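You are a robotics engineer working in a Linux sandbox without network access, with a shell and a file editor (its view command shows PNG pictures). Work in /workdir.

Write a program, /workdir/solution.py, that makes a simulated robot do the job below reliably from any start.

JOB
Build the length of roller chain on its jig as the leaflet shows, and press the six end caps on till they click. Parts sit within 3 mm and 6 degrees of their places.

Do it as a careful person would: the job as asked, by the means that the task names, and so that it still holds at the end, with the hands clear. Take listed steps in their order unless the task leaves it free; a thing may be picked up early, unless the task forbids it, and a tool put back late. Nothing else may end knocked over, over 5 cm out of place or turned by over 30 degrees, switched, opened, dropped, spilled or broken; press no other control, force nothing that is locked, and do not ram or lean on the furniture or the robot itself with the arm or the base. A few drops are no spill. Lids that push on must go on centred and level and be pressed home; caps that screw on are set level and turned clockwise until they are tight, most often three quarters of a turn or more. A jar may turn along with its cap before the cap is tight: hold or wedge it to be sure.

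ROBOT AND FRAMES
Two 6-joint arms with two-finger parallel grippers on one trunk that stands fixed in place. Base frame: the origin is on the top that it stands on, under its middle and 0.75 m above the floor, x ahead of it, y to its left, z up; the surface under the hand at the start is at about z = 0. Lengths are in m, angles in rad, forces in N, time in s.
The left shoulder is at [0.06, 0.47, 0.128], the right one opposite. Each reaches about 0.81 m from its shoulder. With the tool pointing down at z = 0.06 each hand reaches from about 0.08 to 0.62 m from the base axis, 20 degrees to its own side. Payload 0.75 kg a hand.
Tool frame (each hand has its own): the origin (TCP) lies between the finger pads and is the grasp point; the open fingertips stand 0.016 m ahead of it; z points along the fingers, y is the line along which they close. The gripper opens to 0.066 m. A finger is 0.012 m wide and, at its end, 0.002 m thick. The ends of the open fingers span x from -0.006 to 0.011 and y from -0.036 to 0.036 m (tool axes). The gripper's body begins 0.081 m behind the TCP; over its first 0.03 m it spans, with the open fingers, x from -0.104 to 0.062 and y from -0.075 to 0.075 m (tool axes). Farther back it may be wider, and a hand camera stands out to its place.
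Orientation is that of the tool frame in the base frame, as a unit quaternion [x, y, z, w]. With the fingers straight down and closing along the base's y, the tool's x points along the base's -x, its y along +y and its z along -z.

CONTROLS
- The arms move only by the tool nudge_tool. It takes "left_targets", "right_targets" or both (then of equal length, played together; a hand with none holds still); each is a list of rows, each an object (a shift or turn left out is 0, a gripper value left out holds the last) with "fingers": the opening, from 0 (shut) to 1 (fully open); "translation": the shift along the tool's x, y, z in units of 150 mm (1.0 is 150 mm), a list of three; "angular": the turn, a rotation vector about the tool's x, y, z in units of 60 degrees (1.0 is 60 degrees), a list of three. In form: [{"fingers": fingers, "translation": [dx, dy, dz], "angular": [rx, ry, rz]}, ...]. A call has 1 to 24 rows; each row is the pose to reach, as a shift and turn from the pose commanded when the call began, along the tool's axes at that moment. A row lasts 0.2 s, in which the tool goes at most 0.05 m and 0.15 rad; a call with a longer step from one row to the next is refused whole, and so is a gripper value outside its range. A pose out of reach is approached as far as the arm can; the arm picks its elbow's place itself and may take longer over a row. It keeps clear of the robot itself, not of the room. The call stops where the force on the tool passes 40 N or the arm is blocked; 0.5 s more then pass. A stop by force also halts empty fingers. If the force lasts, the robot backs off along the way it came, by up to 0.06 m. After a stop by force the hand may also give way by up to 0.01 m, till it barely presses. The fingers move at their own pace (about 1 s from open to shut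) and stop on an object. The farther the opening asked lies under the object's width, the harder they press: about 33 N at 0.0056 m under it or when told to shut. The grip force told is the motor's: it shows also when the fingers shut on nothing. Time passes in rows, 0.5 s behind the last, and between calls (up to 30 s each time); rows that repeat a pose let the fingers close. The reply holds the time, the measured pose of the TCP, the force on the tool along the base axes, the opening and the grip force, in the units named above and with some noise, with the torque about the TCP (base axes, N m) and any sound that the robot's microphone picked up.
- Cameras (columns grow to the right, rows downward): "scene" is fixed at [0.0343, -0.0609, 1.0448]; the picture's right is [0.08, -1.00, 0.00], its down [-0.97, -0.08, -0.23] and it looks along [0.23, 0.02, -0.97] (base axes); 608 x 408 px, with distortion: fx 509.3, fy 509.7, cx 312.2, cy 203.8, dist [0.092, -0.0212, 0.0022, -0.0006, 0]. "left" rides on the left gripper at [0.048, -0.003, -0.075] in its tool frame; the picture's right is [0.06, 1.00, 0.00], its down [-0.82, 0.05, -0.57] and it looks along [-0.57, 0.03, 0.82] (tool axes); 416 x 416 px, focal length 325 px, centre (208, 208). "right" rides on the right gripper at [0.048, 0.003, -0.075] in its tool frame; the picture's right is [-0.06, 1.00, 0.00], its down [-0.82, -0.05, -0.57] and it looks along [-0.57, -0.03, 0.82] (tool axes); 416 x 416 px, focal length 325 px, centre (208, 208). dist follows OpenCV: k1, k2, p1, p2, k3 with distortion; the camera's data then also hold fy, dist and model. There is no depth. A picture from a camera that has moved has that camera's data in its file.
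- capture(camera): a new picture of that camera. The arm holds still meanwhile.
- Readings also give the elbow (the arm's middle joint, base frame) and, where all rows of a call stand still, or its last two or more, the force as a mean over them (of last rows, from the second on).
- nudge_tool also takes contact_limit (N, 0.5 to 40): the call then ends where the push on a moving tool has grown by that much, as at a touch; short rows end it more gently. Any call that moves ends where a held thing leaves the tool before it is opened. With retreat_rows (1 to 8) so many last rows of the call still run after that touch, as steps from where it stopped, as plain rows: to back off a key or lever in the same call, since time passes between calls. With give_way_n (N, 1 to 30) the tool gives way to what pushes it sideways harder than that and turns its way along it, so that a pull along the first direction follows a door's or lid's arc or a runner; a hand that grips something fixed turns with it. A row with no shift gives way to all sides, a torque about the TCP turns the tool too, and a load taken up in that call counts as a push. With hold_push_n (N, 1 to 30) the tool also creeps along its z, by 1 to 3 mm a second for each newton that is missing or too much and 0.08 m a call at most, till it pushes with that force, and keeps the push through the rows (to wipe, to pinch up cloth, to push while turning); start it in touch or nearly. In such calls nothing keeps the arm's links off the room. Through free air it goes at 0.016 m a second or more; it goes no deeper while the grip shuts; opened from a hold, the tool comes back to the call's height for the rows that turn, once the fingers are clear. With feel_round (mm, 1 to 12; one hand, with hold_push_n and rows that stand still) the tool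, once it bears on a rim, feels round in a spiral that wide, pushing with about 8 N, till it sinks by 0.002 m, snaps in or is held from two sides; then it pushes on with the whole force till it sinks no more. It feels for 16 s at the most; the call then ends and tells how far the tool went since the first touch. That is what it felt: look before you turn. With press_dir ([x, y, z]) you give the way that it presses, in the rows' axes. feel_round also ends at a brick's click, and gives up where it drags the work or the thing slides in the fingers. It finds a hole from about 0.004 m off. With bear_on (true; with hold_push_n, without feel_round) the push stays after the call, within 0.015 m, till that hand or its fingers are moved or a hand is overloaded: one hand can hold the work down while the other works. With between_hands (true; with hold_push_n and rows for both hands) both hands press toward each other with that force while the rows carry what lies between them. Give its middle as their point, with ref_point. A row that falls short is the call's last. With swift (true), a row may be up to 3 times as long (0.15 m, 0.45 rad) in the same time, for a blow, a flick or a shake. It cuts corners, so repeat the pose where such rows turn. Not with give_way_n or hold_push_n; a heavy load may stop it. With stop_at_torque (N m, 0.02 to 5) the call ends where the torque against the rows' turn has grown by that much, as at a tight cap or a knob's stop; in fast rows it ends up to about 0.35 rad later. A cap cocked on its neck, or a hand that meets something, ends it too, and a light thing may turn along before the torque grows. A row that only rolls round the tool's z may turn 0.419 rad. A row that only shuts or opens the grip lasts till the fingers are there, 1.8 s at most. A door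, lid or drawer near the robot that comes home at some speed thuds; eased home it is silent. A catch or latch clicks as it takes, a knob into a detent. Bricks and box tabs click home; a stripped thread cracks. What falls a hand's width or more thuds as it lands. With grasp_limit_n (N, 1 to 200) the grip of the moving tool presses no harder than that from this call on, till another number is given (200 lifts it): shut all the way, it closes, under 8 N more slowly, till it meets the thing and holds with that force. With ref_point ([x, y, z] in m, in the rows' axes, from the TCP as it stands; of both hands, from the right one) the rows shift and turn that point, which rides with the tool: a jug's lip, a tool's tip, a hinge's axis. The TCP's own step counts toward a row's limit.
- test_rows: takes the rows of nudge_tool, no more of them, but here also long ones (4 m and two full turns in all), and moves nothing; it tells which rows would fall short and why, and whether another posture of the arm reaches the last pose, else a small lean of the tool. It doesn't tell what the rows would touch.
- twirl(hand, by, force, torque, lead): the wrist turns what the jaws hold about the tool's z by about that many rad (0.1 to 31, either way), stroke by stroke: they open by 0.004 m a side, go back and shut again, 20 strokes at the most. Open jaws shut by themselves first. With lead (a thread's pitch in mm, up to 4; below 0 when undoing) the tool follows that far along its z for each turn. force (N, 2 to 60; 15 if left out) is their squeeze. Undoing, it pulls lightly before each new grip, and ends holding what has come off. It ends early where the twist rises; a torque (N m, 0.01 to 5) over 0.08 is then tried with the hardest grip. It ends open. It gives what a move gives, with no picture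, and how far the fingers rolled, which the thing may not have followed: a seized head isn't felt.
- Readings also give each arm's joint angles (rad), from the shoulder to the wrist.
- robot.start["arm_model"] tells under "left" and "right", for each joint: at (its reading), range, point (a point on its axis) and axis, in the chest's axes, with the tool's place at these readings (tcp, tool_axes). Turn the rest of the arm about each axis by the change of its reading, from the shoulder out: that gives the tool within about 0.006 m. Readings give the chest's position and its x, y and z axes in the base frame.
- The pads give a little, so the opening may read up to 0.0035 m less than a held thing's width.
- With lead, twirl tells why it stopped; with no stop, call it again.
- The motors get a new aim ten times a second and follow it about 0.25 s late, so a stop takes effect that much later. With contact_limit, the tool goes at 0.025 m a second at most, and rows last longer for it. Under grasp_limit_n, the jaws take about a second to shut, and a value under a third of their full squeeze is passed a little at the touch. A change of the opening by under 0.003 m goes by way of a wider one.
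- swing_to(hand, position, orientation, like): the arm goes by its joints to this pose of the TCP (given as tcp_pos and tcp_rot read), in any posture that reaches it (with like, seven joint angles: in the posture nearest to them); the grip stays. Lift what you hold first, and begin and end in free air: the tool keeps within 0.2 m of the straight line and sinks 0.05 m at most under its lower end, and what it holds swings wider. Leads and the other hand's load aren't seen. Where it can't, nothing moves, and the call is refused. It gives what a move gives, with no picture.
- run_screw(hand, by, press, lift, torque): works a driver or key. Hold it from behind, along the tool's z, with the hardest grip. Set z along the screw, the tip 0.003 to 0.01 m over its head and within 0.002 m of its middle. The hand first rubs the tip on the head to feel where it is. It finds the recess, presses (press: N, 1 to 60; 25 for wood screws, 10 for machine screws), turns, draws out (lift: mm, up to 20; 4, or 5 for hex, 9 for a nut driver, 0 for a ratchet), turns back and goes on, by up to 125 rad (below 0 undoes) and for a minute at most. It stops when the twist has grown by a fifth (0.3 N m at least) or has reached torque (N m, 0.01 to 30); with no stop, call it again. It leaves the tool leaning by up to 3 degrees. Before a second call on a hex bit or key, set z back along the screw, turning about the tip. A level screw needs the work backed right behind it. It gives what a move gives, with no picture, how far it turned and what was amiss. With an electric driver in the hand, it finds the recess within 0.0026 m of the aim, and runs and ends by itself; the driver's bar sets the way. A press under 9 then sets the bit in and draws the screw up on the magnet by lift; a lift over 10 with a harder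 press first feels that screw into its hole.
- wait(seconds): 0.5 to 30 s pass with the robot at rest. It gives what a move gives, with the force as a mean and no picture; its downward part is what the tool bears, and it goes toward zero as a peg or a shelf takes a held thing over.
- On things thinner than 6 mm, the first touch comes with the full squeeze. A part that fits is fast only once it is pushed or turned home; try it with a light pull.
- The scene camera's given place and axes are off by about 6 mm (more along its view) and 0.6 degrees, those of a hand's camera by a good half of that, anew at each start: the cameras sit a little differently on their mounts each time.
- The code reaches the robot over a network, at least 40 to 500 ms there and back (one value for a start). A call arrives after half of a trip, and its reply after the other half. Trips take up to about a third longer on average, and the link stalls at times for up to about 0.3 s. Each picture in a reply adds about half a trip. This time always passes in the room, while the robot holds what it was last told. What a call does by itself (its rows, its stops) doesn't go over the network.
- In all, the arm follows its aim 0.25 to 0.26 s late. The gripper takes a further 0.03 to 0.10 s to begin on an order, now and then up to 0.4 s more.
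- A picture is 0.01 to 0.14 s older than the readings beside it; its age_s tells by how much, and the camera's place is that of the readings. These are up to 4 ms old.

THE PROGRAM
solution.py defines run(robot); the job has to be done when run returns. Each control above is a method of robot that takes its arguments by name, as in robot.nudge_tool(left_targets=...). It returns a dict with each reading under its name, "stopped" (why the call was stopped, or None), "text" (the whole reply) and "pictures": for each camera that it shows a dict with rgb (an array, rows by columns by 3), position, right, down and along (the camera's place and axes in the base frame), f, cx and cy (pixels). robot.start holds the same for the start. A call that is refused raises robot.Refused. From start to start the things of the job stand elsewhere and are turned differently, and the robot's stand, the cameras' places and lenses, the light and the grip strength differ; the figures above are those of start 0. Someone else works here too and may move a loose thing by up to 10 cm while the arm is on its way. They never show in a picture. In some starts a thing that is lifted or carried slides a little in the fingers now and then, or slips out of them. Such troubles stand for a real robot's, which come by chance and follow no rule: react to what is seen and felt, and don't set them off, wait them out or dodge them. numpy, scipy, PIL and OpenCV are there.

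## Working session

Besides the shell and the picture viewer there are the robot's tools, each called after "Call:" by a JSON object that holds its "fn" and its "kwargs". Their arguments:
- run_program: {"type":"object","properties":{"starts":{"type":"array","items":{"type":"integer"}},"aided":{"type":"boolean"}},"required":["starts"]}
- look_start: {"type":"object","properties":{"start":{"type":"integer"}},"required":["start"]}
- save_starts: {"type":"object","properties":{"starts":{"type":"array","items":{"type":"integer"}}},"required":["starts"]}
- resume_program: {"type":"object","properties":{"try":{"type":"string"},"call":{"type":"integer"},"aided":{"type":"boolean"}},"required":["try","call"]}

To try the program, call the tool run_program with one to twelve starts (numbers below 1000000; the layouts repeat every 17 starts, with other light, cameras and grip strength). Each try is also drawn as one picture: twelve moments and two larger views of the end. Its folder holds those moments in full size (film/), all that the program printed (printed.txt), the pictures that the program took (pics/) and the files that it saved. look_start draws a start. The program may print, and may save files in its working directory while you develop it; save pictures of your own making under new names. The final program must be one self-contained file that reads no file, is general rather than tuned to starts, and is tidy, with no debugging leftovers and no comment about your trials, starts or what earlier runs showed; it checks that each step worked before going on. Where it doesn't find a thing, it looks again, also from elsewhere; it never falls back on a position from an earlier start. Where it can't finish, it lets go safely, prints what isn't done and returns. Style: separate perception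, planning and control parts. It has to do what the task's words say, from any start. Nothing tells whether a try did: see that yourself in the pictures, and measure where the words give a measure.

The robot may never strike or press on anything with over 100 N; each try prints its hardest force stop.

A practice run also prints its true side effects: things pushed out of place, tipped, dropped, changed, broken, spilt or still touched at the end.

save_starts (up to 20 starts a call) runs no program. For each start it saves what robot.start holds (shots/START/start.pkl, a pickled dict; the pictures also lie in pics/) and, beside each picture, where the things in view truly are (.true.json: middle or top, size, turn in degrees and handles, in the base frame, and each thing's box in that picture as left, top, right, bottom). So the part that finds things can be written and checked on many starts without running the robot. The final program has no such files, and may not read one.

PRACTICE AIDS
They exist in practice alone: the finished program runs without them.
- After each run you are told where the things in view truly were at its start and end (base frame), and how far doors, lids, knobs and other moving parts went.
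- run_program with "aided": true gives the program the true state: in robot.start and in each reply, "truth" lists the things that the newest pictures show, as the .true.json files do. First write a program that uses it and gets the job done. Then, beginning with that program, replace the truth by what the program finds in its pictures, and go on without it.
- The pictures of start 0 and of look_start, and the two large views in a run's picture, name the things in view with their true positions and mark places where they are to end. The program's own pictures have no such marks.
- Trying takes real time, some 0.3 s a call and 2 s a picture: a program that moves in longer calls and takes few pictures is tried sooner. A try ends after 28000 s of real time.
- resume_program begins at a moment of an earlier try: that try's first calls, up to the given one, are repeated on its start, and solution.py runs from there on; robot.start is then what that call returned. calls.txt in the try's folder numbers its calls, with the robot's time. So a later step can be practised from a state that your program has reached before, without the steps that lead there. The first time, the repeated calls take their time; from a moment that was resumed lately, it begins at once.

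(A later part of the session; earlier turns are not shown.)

```bash
cd /workdir; cat src/a_geometry.py src/b_shape.py src/c_models.py
```

```text
"""Builds a length of roller chain on its jig: pin links, inner links, outer plates, rollers, end caps."""
import itertools

import cv2
import numpy as np
from scipy.spatial.transform import Rotation

MM = 0.001
DEG = np.pi / 180
UP = np.array([0.0, 0.0, 1.0])


# ======================================================================================================
# Geometry. A pose is a 4 x 4 matrix, a twist is six numbers: a shift, then a rotation vector.
# ======================================================================================================

def rot_x(a):
    c, s = np.cos(a), np.sin(a)
    return np.array([[1.0, 0, 0], [0, c, -s], [0, s, c]])


def rot_y(a):
    c, s = np.cos(a), np.sin(a)
    return np.array([[c, 0, s], [0, 1.0, 0], [-s, 0, c]])


def rot_z(a):
    c, s = np.cos(a), np.sin(a)
    return np.array([[c, -s, 0], [s, c, 0], [0, 0, 1.0]])


def rotation(vector):
    return cv2.Rodrigues(np.array(vector, float))[0]


def pose(position=(0, 0, 0), turn=None):
    T = np.eye(4)
    T[:3, 3] = position
    if turn is not None:
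        T[:3, :3] = turn
    return T


def inverse(T):
    return pose(-T[:3, :3].T @ T[:3, 3], T[:3, :3].T)


def carry(T, points):
    return np.asarray(points) @ T[:3, :3].T + T[:3, 3]


def shifted(T, shift):
    return pose(T[:3, 3] + shift, T[:3, :3])


def from_twist(twist):
    return pose(twist[:3], rotation(twist[3:]))


def to_twist(T):
    return np.r_[T[:3, 3], Rotation.from_matrix(T[:3, :3]).as_rotvec()]


def adjoint(T):
    """The matrix that takes a twist given in the frame T to the frame that T stands in."""
    R, (x, y, z) = T[:3, :3], T[:3, 3]
    return np.block([[R, np.array([[0, -z, y], [z, 0, -x], [-y, x, 0]]) @ R], [np.zeros((3, 3)), R]])


def between(A, B, share):
    """The pose that lies this share of the way from A to B."""
    return A @ from_twist(share * to_twist(inverse(A) @ B))


def norm(v):
    return np.linalg.norm(v, axis=-1)


def unit(v):
    v = np.asarray(v, float)
    return v / np.maximum(norm(v), 1e-12)[..., None]


def circle(angles):
    return np.stack([np.cos(angles), np.sin(angles), 0 * angles], -1)


def steps(half, step):
    """Evenly spaced numbers about zero."""
    return np.arange(-round(half / step), round(half / step) + 1) * step


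def grid(*axes):
    return np.array(list(itertools.product(*axes)), float)


def angle_between(a, b):
    return float(np.arccos(np.clip(unit(a) @ unit(b), -1, 1)))


def heading(T):
    return float(np.arctan2(T[1, 0], T[0, 0]))


def frame_along(z, x):
    """The rotation whose z is the given one, with its x as near to the given one as can be."""
    z = unit(z)
    y = unit(np.cross(z, x))
    return np.column_stack([np.cross(y, z), y, z])


# ======================================================================================================
# Models of the things. They are drawn up in millimetres, with z up from their feet and x along their length.
# ======================================================================================================

class Shape:
    """A rigid thing made of upright cylinders and boxes, with the edges that a picture shows of it."""

    def __init__(self, name):
        self.name = name
        self.cylinders = np.zeros((0, 5))       # x, y, radius, bottom, top
        self.boxes = np.zeros((0, 6))           # x, y, half length, half width, bottom, top
        self.rods = np.zeros((0, 6))            # where outlines are sampled: x, y, radius, z, slope, weight
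        self.rims = np.zeros((0, 16))           # point, tangent, both faces' normals, hole, dark hole, weights

    def add_rim(self, points, tangents, face, other_face, weights, hole=False, dark=False):
        """Edges between two faces. The weights hold where one of the faces is in sight, and where both are."""
        columns = np.broadcast_arrays(points * MM, tangents, face, other_face)
        self.rims = np.vstack([self.rims, np.hstack([*columns, np.tile([hole, dark, *weights], (len(points), 1))])])

    def add_line(self, a, b, face, other_face, count, weights):
        a, b = np.array(a, float), np.array(b, float)
        self.add_rim(a + (np.arange(count)[:, None] + 0.5) / count * (b - a), unit(b - a), face, other_face, weights)

    def add_arc(self, x, y, z, radius, up, count, weights, start=0.0, sweep=2 * np.pi):
        out = circle(start + sweep * (np.arange(count) + 0.5) / count)
        self.add_rim([x, y, z] + radius * out, np.cross(UP, out), up * UP, out, weights)

    def add_hole(self, x, y, z, radius, up, count, dark=True):
        """The mouth of a dark hole, or of one that is seen through."""
        out = circle(2 * np.pi * (np.arange(count) + 0.5) / count)
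        self.add_rim([x, y, z] + radius * out, np.cross(UP, out), up * UP, up * UP if dark else -out,
                     (1, float(dark)), True, dark)

    def add_rod(self, x, y, radius, bottom, top, count, top_radius=None, weight=1.0):
        """A cylinder or cone, of which the outline is seen."""
        top_radius = radius if top_radius is None else top_radius
        share = (np.arange(count) + 0.5) / count
        sizes = np.broadcast_arrays(x, y, radius + share * (top_radius - radius), bottom + share * (top - bottom))
        rest = np.tile([(top_radius - radius) / (top - bottom), weight], (count, 1))
        self.rods = np.vstack([self.rods, np.hstack([np.column_stack(sizes) * MM, rest])])
        self.cylinders = np.vstack([self.cylinders, np.array([x, y, min(radius, top_radius), bottom, top]) * MM])

    def add_block(self, x, y, length, width, bottom, top, spacing=None, weight=1.0):
        """A box; with a spacing, the edges of its top are sampled."""
        self.boxes = np.vstack([self.boxes, np.array([x, y, length / 2, width / 2, bottom, top]) * MM])
        corners = np.array([[1, -1, 0], [1, 1, 0], [-1, 1, 0], [-1, -1, 0]]) * [length / 2, width / 2, 0] + [x, y, top]
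        for a, b in zip(corners, np.roll(corners, -1, 0)) if spacing else ():
            self.add_line(a, b, UP, unit(np.cross(b - a, UP)), max(round(norm(b - a) / spacing), 1), (weight, weight))

    def add_link_plate(self, radius, bottom, top, bottom_weights, top_weights):
        self.add_block(0, 0, 2 * PIN_X, 2 * radius, bottom, top)
        for side in (1, -1):
            self.add_rod(side * PIN_X, 0, radius, bottom, top, 0)
            for z, up, weights in ((bottom, -1, bottom_weights), (top, 1, top_weights)):
                self.add_arc(side * PIN_X, 0, z, radius, up, 12, weights, -side * np.pi / 2, np.pi)
                self.add_line([-PIN_X, side * radius, z], [PIN_X, side * radius, z], up * UP,
                              np.array([0.0, side, 0]), 10, weights)

    def finish(self):
        """Works out the bounds, points all over each box and cylinder, and balls that fill the cylinders."""
        x, y, radius, bottom, top = self.cylinders.T
        boxes = np.vstack([self.boxes, np.column_stack([x, y, radius, radius, bottom, top])])
        self.low = np.r_[(boxes[:, :2] - boxes[:, 2:4]).min(0), boxes[:, 4].min()]
        self.high = np.r_[(boxes[:, :2] + boxes[:, 2:4]).max(0), boxes[:, 5].max()]
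        self.middle, self.radius = (self.low + self.high) / 2, norm(self.high - self.low) / 2
        self.round = not len(self.boxes)
        self.corners = np.array(list(itertools.product(*zip(self.low, self.high))))
        self.solids = [grid(*(np.linspace(low, high, 2 + int((high - low) / 0.04)) for low, high in
                              ((x - a, x + a), (y - b, y + b), (bottom, top)))) for x, y, a, b, bottom, top in self.boxes]
        self.solids += [np.vstack([[x, y, z] + radius * circle(np.arange(12) * np.pi / 6)
                                   for z in np.linspace(bottom, top, 2 + int((top - bottom) / 0.04))])
                        for x, y, radius, bottom, top in self.cylinders]
        self.balls = np.array([(x, y, z, radius) for x, y, radius, bottom, top in self.cylinders
                               for z in np.linspace(bottom, top, 1 + int((top - bottom) / 0.012))]).reshape(-1, 4)
        return self

    def edges(self, eye):
        """The edges seen from this place: points, tangents, which of them ring a dark hole, and weights."""
        rims = self.rims
        sight = unit(eye - rims[:, :3])
        faces = sum((sight * rims[:, i:i + 3]).sum(1) > 0.02 for i in (6, 9))
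        weights = np.choose(faces, [0, rims[:, 14], rims[:, 15]])
        parts = [np.column_stack([rims[:, :6], rims[:, 12:14], weights])[weights > 0]]
        x, y, radius, z, slope, weight = self.rods.T
        cosine = (radius + slope * (eye[2] - z)) / np.maximum(np.hypot(eye[0] - x, eye[1] - y), 1e-9)
        for side in (1, -1):
            out = circle(np.arctan2(eye[1] - y, eye[0] - x) + side * np.arccos(np.clip(cosine, -1, 1)))
            rows = np.column_stack([np.column_stack([x, y, z]) + radius[:, None] * out, slope[:, None] * out + UP,
                                    0 * z, 0 * z, weight])
            parts.append(rows[np.abs(cosine) < 0.9])
        rows = np.vstack(parts)
        mouths = rows[:, :3] + rows[:, 6:7] * np.sign(eye[2] - rows[:, 2:3]) * UP * 2.2 * MM
        rows = rows[~self.hides(mouths, eye, -0.1 * MM)]
        return rows[:, :3], rows[:, 3:6], rows[:, 7] > 0, rows[:, 8]

    def hides(self, points, eye, margin):
        """Which points the thing, grown by the margin, hides from the eye."""
        ray = eye - points
        ray = np.where(np.abs(ray) < 1e-9, 1e-9, ray)[:, None, :]
        points = points[:, None, :]
        hidden = np.zeros(len(points), bool)
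        if len(self.cylinders):
            x, y, radius, bottom, top = self.cylinders.T
            t0, t1 = (bottom - margin - points[..., 2]) / ray[..., 2], (top + margin - points[..., 2]) / ray[..., 2]
            first, last = np.maximum(np.minimum(t0, t1), 0), np.minimum(np.maximum(t0, t1), 1)
            dx, dy = points[..., 0] - x, points[..., 1] - y
            t = np.clip(-(dx * ray[..., 0] + dy * ray[..., 1]) / (ray[..., :2] ** 2).sum(-1), first, last)
            hidden |= ((first < last) & (np.hypot(dx + t * ray[..., 0], dy + t * ray[..., 1]) < radius + margin)).any(1)
        if len(self.boxes):
            x, y, a, b, bottom, top = self.boxes.T
            t0 = (np.column_stack([x - a, y - b, bottom]) - margin - points) / ray
            t1 = (np.column_stack([x + a, y + b, top]) + margin - points) / ray
            first, last = np.maximum(np.minimum(t0, t1).max(-1), 0), np.minimum(np.maximum(t0, t1).min(-1), 1)
            hidden |= (first < last).any(1)
        return hidden

    def distance(self, points):
        """How far each point is from the thing; below zero inside it."""
        px, py, pz = points.T[:, :, None]
        x, y, radius, bottom, top = self.cylinders.T
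        round_gaps = np.stack([np.hypot(px - x, py - y) - radius, np.maximum(bottom - pz, pz - top)], -1)
        x, y, a, b, bottom, top = self.boxes.T
        box_gaps = np.stack([np.abs(px - x) - a, np.abs(py - y) - b, np.maximum(bottom - pz, pz - top)], -1)
        return np.hstack([norm(np.maximum(g, 0)) + np.minimum(g.max(-1), 0) for g in (round_gaps, box_gaps)]).min(1)


PIN_X = 31.75 / 2


def pin_link_shape(foot=3.8, plate=7.8, pb=8.9, pt=11.1, collar=3.95, ct=25.0, pin=2.7, tip=1.6, top=145.0):
    shape = Shape('pin link')
    shape.add_link_plate(plate, pb, pt, (1, 0), (1, 0))
    for x in (PIN_X, -PIN_X):
        shape.add_rod(x, 0, foot, 0, pb, 2, weight=0.5)
        shape.add_arc(x, 0, 0, foot, -1, 6, (0.5, 0))
        shape.add_rod(x, 0, collar, pt, ct, 3, weight=0.5)
        shape.add_rod(x, 0, pin, ct, top - 2, 16, weight=0.7)
        shape.add_rod(x, 0, pin, top - 2, top, 0, tip)
        shape.add_arc(x, 0, top, tip, 1, 8, (0.7, 0))
        shape.add_arc(x, 0, ct, collar, 1, 8, (0, 0.3))
    return shape.finish()


def inner_link_shape(plate=7.85, thick=2.7, top=14.0, bush=7.2, hole=4.4, sink=0.2):
    shape = Shape('inner link')
    shape.add_link_plate(plate, 0, thick, (0.7, 0.7), (0.4, 0.2))
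    shape.add_link_plate(plate, top - thick, top, (0.4, 0.2), (1, 0.7))
    for x in (PIN_X, -PIN_X):
        shape.add_rod(x, 0, bush, thick, top - thick, 3)
        shape.add_hole(x, 0, top - sink, hole, 1, 10)
        shape.add_hole(x, 0, sink, hole, -1, 10)
    return shape.finish()


def outer_plate_shape(plate=7.85, top=2.2, hole=3.05, sink=0.5):
    shape = Shape('outer plate')
    shape.add_link_plate(plate, 0, top, (1, 0), (1, 0))
    for x in (PIN_X, -PIN_X):
        shape.add_hole(x, 0, top - sink, hole, 1, 10, dark=False)
        shape.add_hole(x, 0, sink, hole, -1, 10, dark=False)
    return shape.finish()


def roller_shape(radius=10.27, top=108.0, hole=4.45, rim=0.3):
    shape = Shape('roller')
    shape.add_rod(0, 0, radius, 0, top, 24)
    for z, up in ((0, -1), (top, 1)):
        shape.add_arc(0, 0, z - up * rim, radius, up, 24, (1, 0.5))
        shape.add_hole(0, 0, z, hole, up, 12)
    return shape.finish()


def end_cap_shape(radius=7.9, shoulder=12.0, top=13.7, flat=6.5, hole=3.0):
    shape = Shape('end cap')
    shape.add_rod(0, 0, radius, 0, shoulder, 5)
    shape.add_rod(0, 0, radius, shoulder, top, 0, flat)
    shape.add_arc(0, 0, 0, radius, -1, 24, (1, 0.5))
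    shape.add_arc(0, 0, shoulder, radius, 1, 20, (0.6, 0.3))
    shape.add_arc(0, 0, top, flat, 1, 20, (0.8, 0.8))
    shape.add_hole(0, 0, 0, hole, -1, 10)
    return shape.finish()


def jig_shape(length=230.0, width=60.3, top=20.0, hole=4.1, sink=1.0):
    shape = Shape('jig')
    shape.add_block(0, 0, length, width, 0, top, 6)
    shape.add_block(0, 0, 266, 30, 0, 9)
    for i in range(6):
        shape.add_hole((2 * i - 5) * PIN_X, 0, top - sink, hole, 1, 12)
    return shape.finish()


def plate_tray_shape(length=230.0, width=180.0, top=16.0, hy=55.0, ry=-55.0, rl=205.0, rw=9.0, rt=24.0):
    shape = Shape('plate tray')
    shape.add_block(0, 0, length, width, 0, top, 8)
    shape.add_block(0, ry, rl, rw, top, rt, 12, 0.3)
    for x in (-70, 0, 70):
        for side in (1, -1):
            shape.add_hole(x + side * PIN_X, hy, top - 1, 4.1, 1, 8)
    return shape.finish()


def roller_tray_shape(length=210.0, width=210.0, top=16.0):
    shape = Shape('roller tray')
    shape.add_block(0, 0, length, width, 0, top, 8)
    return shape.finish()


def leaflet_shape(width=420.0, height=297.0):
    """The board, upright and facing -y, with the room that its stand takes behind it."""
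    shape = Shape('leaflet')
    shape.add_block(0, 86, width, 170, 0, height)
    corners = np.array([[-1, 0, 1], [-1, 0, 0], [1, 0, 0], [1, 0, 1]]) * [width / 2, 0, height]
    front = np.array([0.0, -1.0, 0.0])
    for a, b in zip(corners, corners[1:]):
        shape.add_line(a, b, front, front, 16, (1, 1))
    return shape.finish()


def block_shape(name, length, width, height):
    shape = Shape(name)
    shape.add_block(0, 0, length, width, 0, height)
    return shape.finish()


def post_shape(name, *levels):
    """Upright cylinders on one axis, each given by its radius and its height."""
    shape = Shape(name)
    for radius, height in levels:
        shape.add_rod(0, 0, radius, 0, height, 0)
    return shape.finish()


PIN_LINK, INNER_LINK, OUTER_PLATE = pin_link_shape(), inner_link_shape(), outer_plate_shape()
ROLLER, END_CAP = roller_shape(), end_cap_shape()
JIG, PLATE_TRAY, ROLLER_TRAY, LEAFLET = jig_shape(), plate_tray_shape(), roller_tray_shape(), leaflet_shape()
POLE = post_shape('pole', (66, 28), (48, 75), (22, 1000))


class Thing:
    """A shape at a pose."""

    def __init__(self, shape, T):
        self.shape, self.pose = shape, T
        self.share = self.evidence = 0.0        # how well pictures bore it out when it was fitted

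    @property
    def middle(self):
        return carry(self.pose, self.shape.middle)

    def solids(self):
        return [carry(self.pose, points) for points in self.shape.solids]

    def distance(self, points):
        return self.shape.distance(carry(inverse(self.pose), points))

    def hides(self, points, eye, margin):
        ray = eye - points
        along = np.clip(((self.middle - points) * ray).sum(1) / (ray * ray).sum(1), 0, 1)
        hidden = norm(points + along[:, None] * ray - self.middle) < self.shape.radius + max(margin, 0)
        if hidden.any():
            to_own = inverse(self.pose)
            hidden[hidden] = self.shape.hides(carry(to_own, points[hidden]), carry(to_own, eye), margin)
        return hidden


def gaps(points, radii, things, enough=0.03):
    """How much room each ball has to the table and to the things; exact only up to what is enough."""
    flat, radii = points.reshape(-1, 3), np.broadcast_to(radii, points.shape[:-1]).ravel()
    room = np.minimum(flat[:, 2] - radii, enough)
    low, high = flat.min(0) - radii.max() - enough, flat.max(0) + radii.max() + enough
    for thing in things:
        corners = carry(thing.pose, thing.shape.corners)
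        own_low, own_high = corners.min(0), corners.max(0)
        if np.all(own_low < high) and np.all(own_high > low):
            near = np.flatnonzero(np.maximum(own_low - flat, flat - own_high).max(1) < radii + enough)
            if len(near):
                room[near] = np.minimum(room[near], thing.distance(flat[near]) - radii[near])
    return room.reshape(points.shape[:-1])
```

```bash
cd /workdir; cat src/d_kinematics.py src/e_vision.py src/f_calibration.py
```

```text
# ======================================================================================================
# Kinematics
# ======================================================================================================

SIDES = ('left', 'right')
UPPER_ARM = np.array([0.0595, 0.0, 0.3])
FOREARM, HAND_LENGTH, WRIST_REACH = 0.3, 0.2, 0.592
JOINT_LOW = np.array([-2.9, -1.72, 0.1, -2.8, 0.2, -2.9])
JOINT_HIGH = np.array([2.9, 1.17, 3.02, 2.8, 2.12, 2.9])
FULL_OPENING = 0.066


class Kinematics:
    """One arm's joints, and how its true hand and camera stand off from what the motors read."""

    # Spread of the errors: camera mount (6), joint zeros (6), the arm's stand (6).
    SPREAD = np.r_[3 * MM, 3 * MM, 6 * MM, [0.005] * 3, 0.015, 0.02, 0.02, 0.05, 0.05, 0.05, [3 * MM] * 3, [0.008] * 3]

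    def __init__(self, side):
        self.side = side
        self.sign = 1.0 if side == 'right' else -1.0
        self.shoulder = np.array([0.06, -0.47 * self.sign, 0.128])
        self.errors = np.zeros(18)
        self.given_mount = np.eye(4)

    def chain(self, q):
        """The tool's pose, and a point on each joint's axis with that axis."""
        R1 = rot_z(self.sign * q[0])
        elbow = self.shoulder + R1 @ rot_y(q[1]) @ UPPER_ARM
        R3 = R1 @ rot_y(q[1] + q[2])
        wrist = elbow + FOREARM * R3[:, 2]
        R5 = R3 @ rot_z(self.sign * q[3]) @ rot_y(q[4])
        tool = pose(wrist + HAND_LENGTH * R5[:, 2], R5 @ rot_z(self.sign * q[5]))
        points = np.array([self.shoulder, self.shoulder, elbow, wrist, wrist, wrist])
        axes = np.array([self.sign * UP, R1[:, 1], R1[:, 1], self.sign * R3[:, 2], R5[:, 1], self.sign * R5[:, 2]])
        return tool, points, axes

    def read_pose(self, q):
        return self.chain(q)[0]

    def jacobian(self, q):
        tool, points, axes = self.chain(q)
        return np.vstack([np.cross(axes, tool[:3, 3] - points).T, axes.T])

    def stand(self):
        return pose(self.shoulder) @ from_twist(self.errors[12:]) @ pose(-self.shoulder)

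    def tool(self, q):
        return self.stand() @ self.read_pose(q + self.errors[6:12])

    def mount(self):
        return self.given_mount @ from_twist(self.errors[:6])

    def camera(self, q):
        return self.tool(q) @ self.mount()

    def camera_by_errors(self, q):
        """How the camera moves, as a twist in its own frame, with each of the errors."""
        _, points, axes = self.chain(q + self.errors[6:12])
        to_camera = adjoint(inverse(self.camera(q)) @ self.stand())
        return np.hstack([np.eye(6), to_camera @ np.vstack([np.cross(points, axes).T, axes.T]),
                          to_camera @ adjoint(pose(self.shoulder))])

    def refine(self, q, position, turn, turn_noise):
        """Joint angles that agree with the coarse angle readings and with the finer readings of the pose."""
        read = self.read_pose(q)
        miss = np.r_[position - read[:3, 3], Rotation.from_matrix(turn @ read[:3, :3].T).as_rotvec()]
        weights = np.r_[[1 / (0.12 * MM)] * 3, [1 / turn_noise] * 3]
        A = np.vstack([self.jacobian(q) * weights[:, None], np.eye(6) / 0.001])
        return q + np.linalg.lstsq(A, np.r_[miss * weights, np.zeros(6)], rcond=None)[0]

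    def solve(self, T, checked=True):
        """The joint readings that bring the true tool to this pose, or None if it is out of reach."""
        T = inverse(self.stand()) @ T
        wrist = T[:3, 3] - HAND_LENGTH * T[:3, 2] - self.shoulder
        upper, distance = norm(UPPER_ARM), norm(wrist)
        if checked and not (0.13 < distance < WRIST_REACH and np.hypot(wrist[0], wrist[1]) > 0.03):
            return None
        crank = np.arctan2(UPPER_ARM[0], UPPER_ARM[2])
        bend = np.arccos(np.clip((distance ** 2 - upper ** 2 - FOREARM ** 2) / (2 * upper * FOREARM), -1, 1))
        waist = np.arctan2(wrist[1], wrist[0])
        lift = np.arctan2(np.hypot(wrist[0], wrist[1]), wrist[2]) - crank \
            - np.arctan2(FOREARM * np.sin(bend), upper + FOREARM * np.cos(bend))
        M = (rot_z(waist) @ rot_y(lift + bend + crank)).T @ T[:3, :3]
        q = np.array([self.sign * waist, lift, bend + crank, self.sign * np.arctan2(M[1, 2], M[0, 2]),
                      np.arccos(np.clip(M[2, 2], -1, 1)), self.sign * np.arctan2(M[2, 1], -M[2, 0])])
        q -= self.errors[6:12]
        return q if not checked or (np.all(q > JOINT_LOW) and np.all(q < JOINT_HIGH)) else None


def hand_turn(azimuth, lean):
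    """The fingers point down and lean towards the azimuth; the camera is behind them and looks that way."""
    return rot_z(azimuth) @ rot_y(np.pi - lean)


# ======================================================================================================
# Perception: pictures, and fitting the models to their edges
# ======================================================================================================

COLOUR_MIX = np.array([[1 / 3, 1 / 3, 1 / 3], [0.9, 0, -0.9], [-0.5, 1, -0.5]], np.float32)
FINGER_OUTLINE = np.array([[7.6, 0, 16.6], [-2, 0, 16.6], [7.9, 1.8, 16], [-19, 4.7, -30], [-31, 8, -62],
                           [16.2, 19.7, -25], [22, 33, -55], [-30, 70, -62], [20, 70, -62]]) * MM


def doubled(vectors):
    """Plane vectors with their angles doubled, so that opposite ones count alike."""
    x, y = vectors[..., 0], vectors[..., 1]
    return np.stack([x * x - y * y, 2 * x * y], -1)


def edge_field(rgb):
    """A picture's edges: their doubled normals, which near a length of one at clear edges."""
    mixed = cv2.GaussianBlur(rgb.astype(np.float32) @ COLOUR_MIX.T, (0, 0), 0.6)
    slopes = np.stack([cv2.Sobel(mixed, -1, dx, 1 - dx, scale=1 / 8) for dx in (1, 0)], -1)
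    return doubled(slopes).sum(2) / ((slopes ** 2).sum((2, 3))[..., None] + 4.0 ** 2)


def camera_pose(picture):
    axes = np.column_stack([picture['right'], picture['down'], picture['along']])
    return pose(picture['position'], Rotation.from_matrix(axes).as_matrix())


class View:
    """A hand camera's picture, with the joint angles that it was taken at."""

    def __init__(self, picture, kinematics, q, opening):
        self.kin, self.q, self.opening = kinematics, q, opening
        self.focal, self.centre = picture['f'], np.array([picture['cx'], picture['cy']]) - 0.5
        self.rgb = cv2.GaussianBlur(np.ascontiguousarray(picture['rgb'], np.uint8), (0, 0), 0.6)
        self.reset()

    def reset(self):
        """Places the camera and marks what the fingers leave free, by what is known of the arm by now."""
        self.place(np.zeros(6))
        self.fields = {}
        self.free = np.zeros(self.rgb.shape[:2], np.uint8)
        self.free[2:-2, 2:-2] = 1
        for side in (1, -1):
            corners = self.project(carry(self.tool, (FINGER_OUTLINE + [0, self.opening / 2, 0]) * [1, side, 1]))
            cv2.fillConvexPoly(self.free, cv2.convexHull(np.round(corners).astype(np.int32)), 0)
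        self.free = cv2.erode(self.free, np.ones((5, 5), np.uint8))

    def place(self, nudge):
        """Puts the camera where the arm holds it, but for a small twist."""
        self.nudge = nudge
        self.pose = self.kin.camera(self.q) @ from_twist(nudge)
        self.tool = self.pose @ inverse(self.kin.mount())
        self.eye = self.pose[:3, 3]

    def project(self, points):
        local = (points - self.eye) @ self.pose[:3, :3]
        return np.where(local[..., 2:] > 0.005, local[..., :2] / np.maximum(local[..., 2:], 0.005) * self.focal, 1e4) \
            + self.centre

    def pick(self, image, pixels):
        """The image's values at the nearest pixels."""
        last = np.array(image.shape[1::-1]) - 1
        pixels = np.clip(pixels + 0.5, 0, last).astype(int)
        return image[pixels[..., 1], pixels[..., 0]]

    def colours(self, pixels):
        flat = pixels.reshape(len(pixels), -1, 2).astype(np.float32)
        return cv2.remap(self.rgb, flat, None, cv2.INTER_LINEAR, borderMode=cv2.BORDER_REPLICATE) \
            .reshape(pixels.shape[:-1] + (3,)).astype(np.float32)

    def shows(self, points, scenery=(), margin=0.0):
        seen = self.pick(self.free, self.project(points)) > 0
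        for thing in scenery:
            if seen.any():
                seen[seen] = ~thing.hides(points[seen], self.eye, margin)
        return seen

    def edges(self, thing, scenery=()):
        """The thing's edges that are in sight: points (in its frame), their normals in the picture, which of them
        ring a dark hole (the normal points out of it), and weights."""
        points, tangents, dark, weights = thing.shape.edges(carry(inverse(thing.pose), self.eye))
        seen = self.shows(carry(thing.pose, points), [other for other in scenery if other is not thing], -0.15 * MM)
        points, tangents = points[seen], tangents[seen]
        at, along, out = self.project(carry(thing.pose, points + 0.1 * MM * np.array(
            [0 * tangents, tangents, np.cross(tangents, UP)])))
        normals = unit(along - at)[:, ::-1] * [1, -1]
        normals *= np.where(((out - at) * normals).sum(1) < 0, -1, 1)[:, None]
        return points, normals, dark[seen], weights[seen]

    def match(self, pixels, normals, dark, reach):
        """How far along each normal the picture has an edge, and how clear that is."""
        offsets = np.arange(-np.ceil(2 * reach) - 2, np.ceil(2 * reach) + 3) / 2
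        sideways = np.array([-0.8, 0, 0.8])[:, None] * (normals[:, ::-1] * [1, -1])[:, None, None]
        profile = self.colours(pixels[:, None, None] + offsets[:, None, None] * normals[:, None, None] + sideways)
        steps = (profile[:, 2:] - profile[:, :-2]).mean(2) @ COLOUR_MIX.T
        strength = np.where(dark[:, None], np.maximum(steps[..., 0], 0), norm(steps))
        before, here, after, offsets = strength[:, :-2], strength[:, 1:-1], strength[:, 2:], offsets[2:-2]
        merit = (here >= before) * (here > after) * np.sqrt(here) * np.exp(-(offsets / reach) ** 2)
        best = np.arange(len(merit)), merit.argmax(1)
        a, b, c = before[best], here[best], after[best]
        fine = np.clip(0.25 * (a - c) / np.minimum(a - 2 * b + c, -1e-6), -0.25, 0.25)
        return offsets[best[1]] + fine, (merit[best] > 0) * np.clip((b - 3) / 7, 0, 1)

    def field(self, blur):
        if blur not in self.fields:
            field = edge_field(self.rgb) * self.free[..., None]
            self.fields[blur] = (127 * cv2.GaussianBlur(field, (0, 0), blur)).astype(np.int8)
        return self.fields[blur]

    def cover(self, solids, grow):
        """The pixels covered by the convex solids, each given by points; grown or shrunk by so many pixels."""
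        mask = np.zeros_like(self.free)
        for points in solids:
            pixels = self.project(points[(points - self.eye) @ self.pose[:3, 2] > 0.01])
            if len(pixels) > 2:
                cv2.fillConvexPoly(mask, cv2.convexHull(np.round(pixels).astype(np.int32)), 1)
        return (cv2.dilate if grow > 0 else cv2.erode)(mask, np.ones((2 * abs(grow) + 1,) * 2, np.uint8)) > 0

    def oddness(self, fixtures, others):
        """How unlike the table or the fixture's top each pixel is; infinite where known things cover it."""
        free = (self.free > 0) & ~self.cover([solid for thing in others for solid in thing.solids()], 3)
        surfaces = [free & ~self.cover([solid for thing in fixtures for solid in thing.solids()], 3)]
        for thing in fixtures:
            body = thing.solids()[0]
            surfaces.append(free & self.cover([body[body[:, 2] > body[:, 2].max() - MM]], -2))
        odd = np.full(self.free.shape, np.inf, np.float32)
        for mask in surfaces:
            if mask.sum() > 1500:
                filled = np.where(mask[..., None], self.rgb, np.median(self.rgb[mask][::7], 0).astype(np.uint8))
                around = cv2.resize(cv2.medianBlur(filled[::4, ::4], 21), mask.shape[::-1])
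                unlike = np.log((filled + np.float32(12)) / (around + np.float32(12))) @ COLOUR_MIX.T
                odd[mask] = cv2.blur(np.minimum(norm(unlike * np.float32([1, 2.5, 2.5])), 0.8), (5, 5))[mask]
        return odd

    def agreement(self, pixels, normals, blur):
        """How well the picture has edges with these normals at these pixels, from -1 to 1."""
        found, wanted = self.pick(self.field(blur), pixels), doubled(normals)
        return (found[..., 0] * wanted[:, 0] + found[..., 1] * wanted[:, 1]) / 127


class Chart:
    """A grid over a part of the table, onto which pictures are laid. Its columns go along x, its rows along y."""

    def __init__(self, low, high, step):
        self.step = step
        x, y = np.meshgrid(np.arange(low[0], high[0], step), np.arange(low[1], high[1], step))
        self.places = np.dstack([x, y, 0 * x])

    def outlines(self, views, height, blur):
        """The edges that the views show in the level at this height, as their mean over the views."""
        total, count = 0.0, 0.0
        for view in views:
            pixels = view.project(self.places + height * UP)
            seen = cv2.erode(view.pick(view.free, pixels), np.ones((3, 3), np.uint8)).astype(np.float32)[..., None]
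            total, count = total + edge_field(view.colours(pixels)) * seen, count + seen
        return cv2.GaussianBlur(total / np.maximum(count, 1), (0, 0), blur / self.step)

    def best_outline(self, field, shape, yaws, scales=(1.0,)):
        """The score, pose and scale with which the shape, seen from above, best fits the field of edges."""
        points, tangents, _, weights = shape.edges(10 * UP)
        best = (-np.inf, None, None)
        for yaw, scale in itertools.product(yaws, scales):
            cells = np.round(scale * (points @ rot_z(yaw).T)[:, :2] / self.step).astype(int)
            corner = cells.min(0)
            template = np.zeros((*(np.ptp(cells, axis=0)[::-1] + 1), 2), np.float32)
            np.add.at(template, tuple((cells - corner).T[::-1]),
                      -doubled(tangents @ rot_z(yaw).T) * weights[:, None] / weights.sum())
            _, score, _, (column, row) = cv2.minMaxLoc(cv2.matchTemplate(field, template, cv2.TM_CCORR))
            if score > best[0]:
                best = score, pose(self.places[row, column] - np.r_[corner, 0] * self.step, rot_z(yaw)), scale
        return best


class Guess:
    """A thing that is thought to lie where it is now, but for a twist about a frame with a given spread."""

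    def __init__(self, thing, spread, frame=None):
        self.thing, self.spread = thing, np.array(spread, float)
        self.frame = pose(thing.middle) if frame is None else frame
        self.local = inverse(self.frame) @ thing.pose
        self.twist = np.zeros(6)

    def place(self, twist):
        self.twist = twist
        self.thing.pose = self.frame @ from_twist(twist) @ self.local

    def slopes(self, points, gradients):
        """Takes gradients by the points' places to gradients by the twist."""
        axes, pivot = self.frame[:3, :3], carry(self.frame, self.twist[:3])
        return np.hstack([gradients @ axes, np.cross(points - pivot, gradients) @ axes])


STEADY = np.array([0.25 * MM, 0.25 * MM, 0.5 * MM, 0.0008, 0.0008, 0.0008])


def fit(views, guesses, reaches, scenery=(), wobble=None, arms=()):
    """Moves the guessed things till their edges lie on the pictures' edges, which are sought within each of the
    reaches (in pixels) in turn. With a wobble, each camera may move by so much too; with arms, their errors are
    fitted as well."""
    spreads = [guess.spread for guess in guesses] + [kin.SPREAD for kin in arms] \
        + ([] if wobble is None else [wobble] * len(views))
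    slots = np.split(np.arange(sum(map(len, spreads))), np.cumsum([len(s) for s in spreads])[:-1])
    spread = np.concatenate(spreads)
    arm_slots, view_slots = dict(zip(arms, slots[len(guesses):])), slots[len(guesses) + len(arms):]
    for reach in reaches:
        sightings = []
        for (v, view), (g, guess) in itertools.product(enumerate(views), enumerate(guesses)):
            points, normals, dark, weights = view.edges(guess.thing, scenery)
            if len(points) > 3:
                pixels = view.project(carry(guess.thing.pose, points))
                offsets, clear = view.match(pixels, normals, dark, reach)
                sightings.append((v, g, points, normals, (pixels * normals).sum(1) + offsets, weights * clear))
        for scale in (0.6 * reach, 0.4 * reach, 0.3 * reach):
            state = np.concatenate([guess.twist for guess in guesses] + [kin.errors for kin in arms]
                                   + [view.nudge for view in views if wobble is not None])
            H, b = np.zeros((len(state), len(state))), np.zeros(len(state))
            for v, g, points, normals, found, weights in sightings:
                view, points = views[v], carry(guesses[g].thing.pose, points)
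                local = (points - view.eye) @ view.pose[:3, :3]
                misses = found - (view.project(points) * normals).sum(1)
                by_local = np.column_stack([normals, -(normals * local[:, :2]).sum(1) / local[:, 2]]) \
                    * view.focal / local[:, 2:]
                by_camera = np.hstack([-by_local, np.cross(by_local, local)])
                columns = [(slots[g], guesses[g].slopes(points, by_local @ view.pose[:3, :3].T))]
                if view.kin in arm_slots:
                    columns.append((arm_slots[view.kin], by_camera @ view.kin.camera_by_errors(view.q)))
                if wobble is not None:
                    columns.append((view_slots[v], by_camera))
                where, J = np.concatenate([c[0] for c in columns]), np.hstack([c[1] for c in columns])
                weighted = J.T * weights / (1 + (misses / scale) ** 2) ** 2 / max(scale, 0.6) ** 2
                H[np.ix_(where, where)] += weighted @ J
                b[where] += weighted @ misses
            state = state + spread * np.linalg.solve(H * np.outer(spread, spread) + np.eye(len(state)),
                                                     b * spread - state / np.maximum(spread, 1e-12))
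            for guess, slot in zip(guesses, slots):
                guess.place(state[slot])
            for kin, slot in arm_slots.items():
                kin.errors = state[slot]
            for v, view in enumerate(views):
                view.place(view.nudge if wobble is None else state[view_slots[v]])


def support(views, thing, scenery=()):
    """The share of the thing's edges in sight that the pictures bear out, and how much of them is in sight."""
    total = count = 0.0
    for view in views:
        points, normals, dark, weights = view.edges(thing, scenery)
        total += weights @ view.agreement(view.project(carry(thing.pose, points)), normals, 0.5)
        count += weights.sum()
    return total / max(count, 1.0), count


def search(views, shape, poses, shifts, blur, scenery=()):
    """Tries each pose with each shift. Returns for each pose its best score and the thing so shifted, best first."""
    found = []
    for T in poses:
        thing, totals, count = Thing(shape, T), np.zeros(len(shifts)), 5.0
        for view in views:
            points, normals, _, weights = view.edges(thing, scenery)
            pixels = view.project(carry(T, points) + shifts[:, None])
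            totals += view.agreement(pixels, normals, blur) @ weights
            count += weights.sum()
        found.append((totals.max() / count, Thing(shape, shifted(T, shifts[totals.argmax()]))))
    return sorted(found, key=lambda entry: -entry[0])


# ======================================================================================================
# Perception: the jig, and the arms' errors as the pictures of it show them
# ======================================================================================================

ACROSS = -np.pi / 2         # the jig and the trays lie roughly across the table
ON_TABLE = np.array([0.02, 0.02, 0, 0, 0, 0.1])


def sight_jig(view):
    """The jig's pose in the camera's frame, or None if the picture doesn't show it well."""
    chart = Chart(np.maximum(view.eye[:2] - 0.4, (0.03, -0.45)), np.minimum(view.eye[:2] + 0.4, (0.5, 0.45)), 2 * MM)
    if min(chart.places.shape[:2]) * chart.step < 0.3:
        return None
    score, T, scale = chart.best_outline(chart.outlines([view], JIG.high[2], 2 * MM), JIG,
                                         ACROSS + steps(30, 3) * DEG, 1 + steps(0.12, 0.04))
    if score < 0.15:
        return None
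    jig = Thing(JIG, shifted(T, (T[:3, 3] + JIG.high[2] * UP - view.eye) * (1 / scale - 1)))
    fit([view], [Guess(jig, [0.02] * 3 + [0.08] * 3)], (8, 6, 4, 3, 2))
    share, amount = support([view], jig)
    return inverse(view.pose) @ jig.pose if share > 0.7 and amount > 0.6 * len(JIG.rims) else None


def rough_calibration(sightings, arms):
    """Fits the arms' errors so that the sightings, pairs of a view and what sight_jig gave, agree on one jig."""
    for kin in arms:
        kin.errors = np.zeros(18)
    seen = np.array([view.kin.camera(view.q) @ local for view, local in sightings])
    place = np.r_[np.median(seen[:, :2, 3], 0), np.median([heading(T) for T in seen])]
    spread = np.concatenate([kin.SPREAD for kin in arms] + [[1.0, 1.0, 1.0]])
    noise = np.array([1 * MM, 1 * MM, 2 * MM, 0.02, 0.008, 0.004])
    for slack in (30, 15, 8, 5, 3, 2, 2, 2):
        jig = pose([*place[:2], 0], rot_z(place[2]))
        rows, misses = [np.diag(1 / spread)], [-np.concatenate([kin.errors for kin in arms] + [[0, 0, 0]]) / spread]
        for view, local in sightings:
            miss = to_twist(inverse(view.kin.camera(view.q) @ local) @ jig) / noise
            J = np.zeros((6, len(spread)))
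            J[:, 18 * arms.index(view.kin):][:, :18] = adjoint(inverse(local)) @ view.kin.camera_by_errors(view.q)
            J[:2, -3:-1], J[5, -1] = -jig[:2, :2].T, -1
            weight = 1 / (1 + (norm(miss) / slack / 2) ** 2)
            rows.append(J / noise[:, None] * weight)
            misses.append(miss * weight)
        change = np.linalg.lstsq(np.vstack(rows), np.concatenate(misses), rcond=None)[0]
        place = place + change[-3:]
        for i, kin in enumerate(arms):
            kin.errors = kin.errors + change[18 * i:18 * i + 18]
    return Thing(JIG, pose([*place[:2], 0], rot_z(place[2])))


def fine_calibration(views, landmarks, arms, scenery=()):
    """Fits the arms' errors and the landmarks' places to the edges in all views."""
    for reaches in ((5, 3), (2, 1.5, 1.5)):
        for view in views:
            view.reset()
        fit(views, [Guess(thing, ON_TABLE) for thing in landmarks], reaches, scenery, STEADY, arms)
    for view in views:
        view.reset()
```

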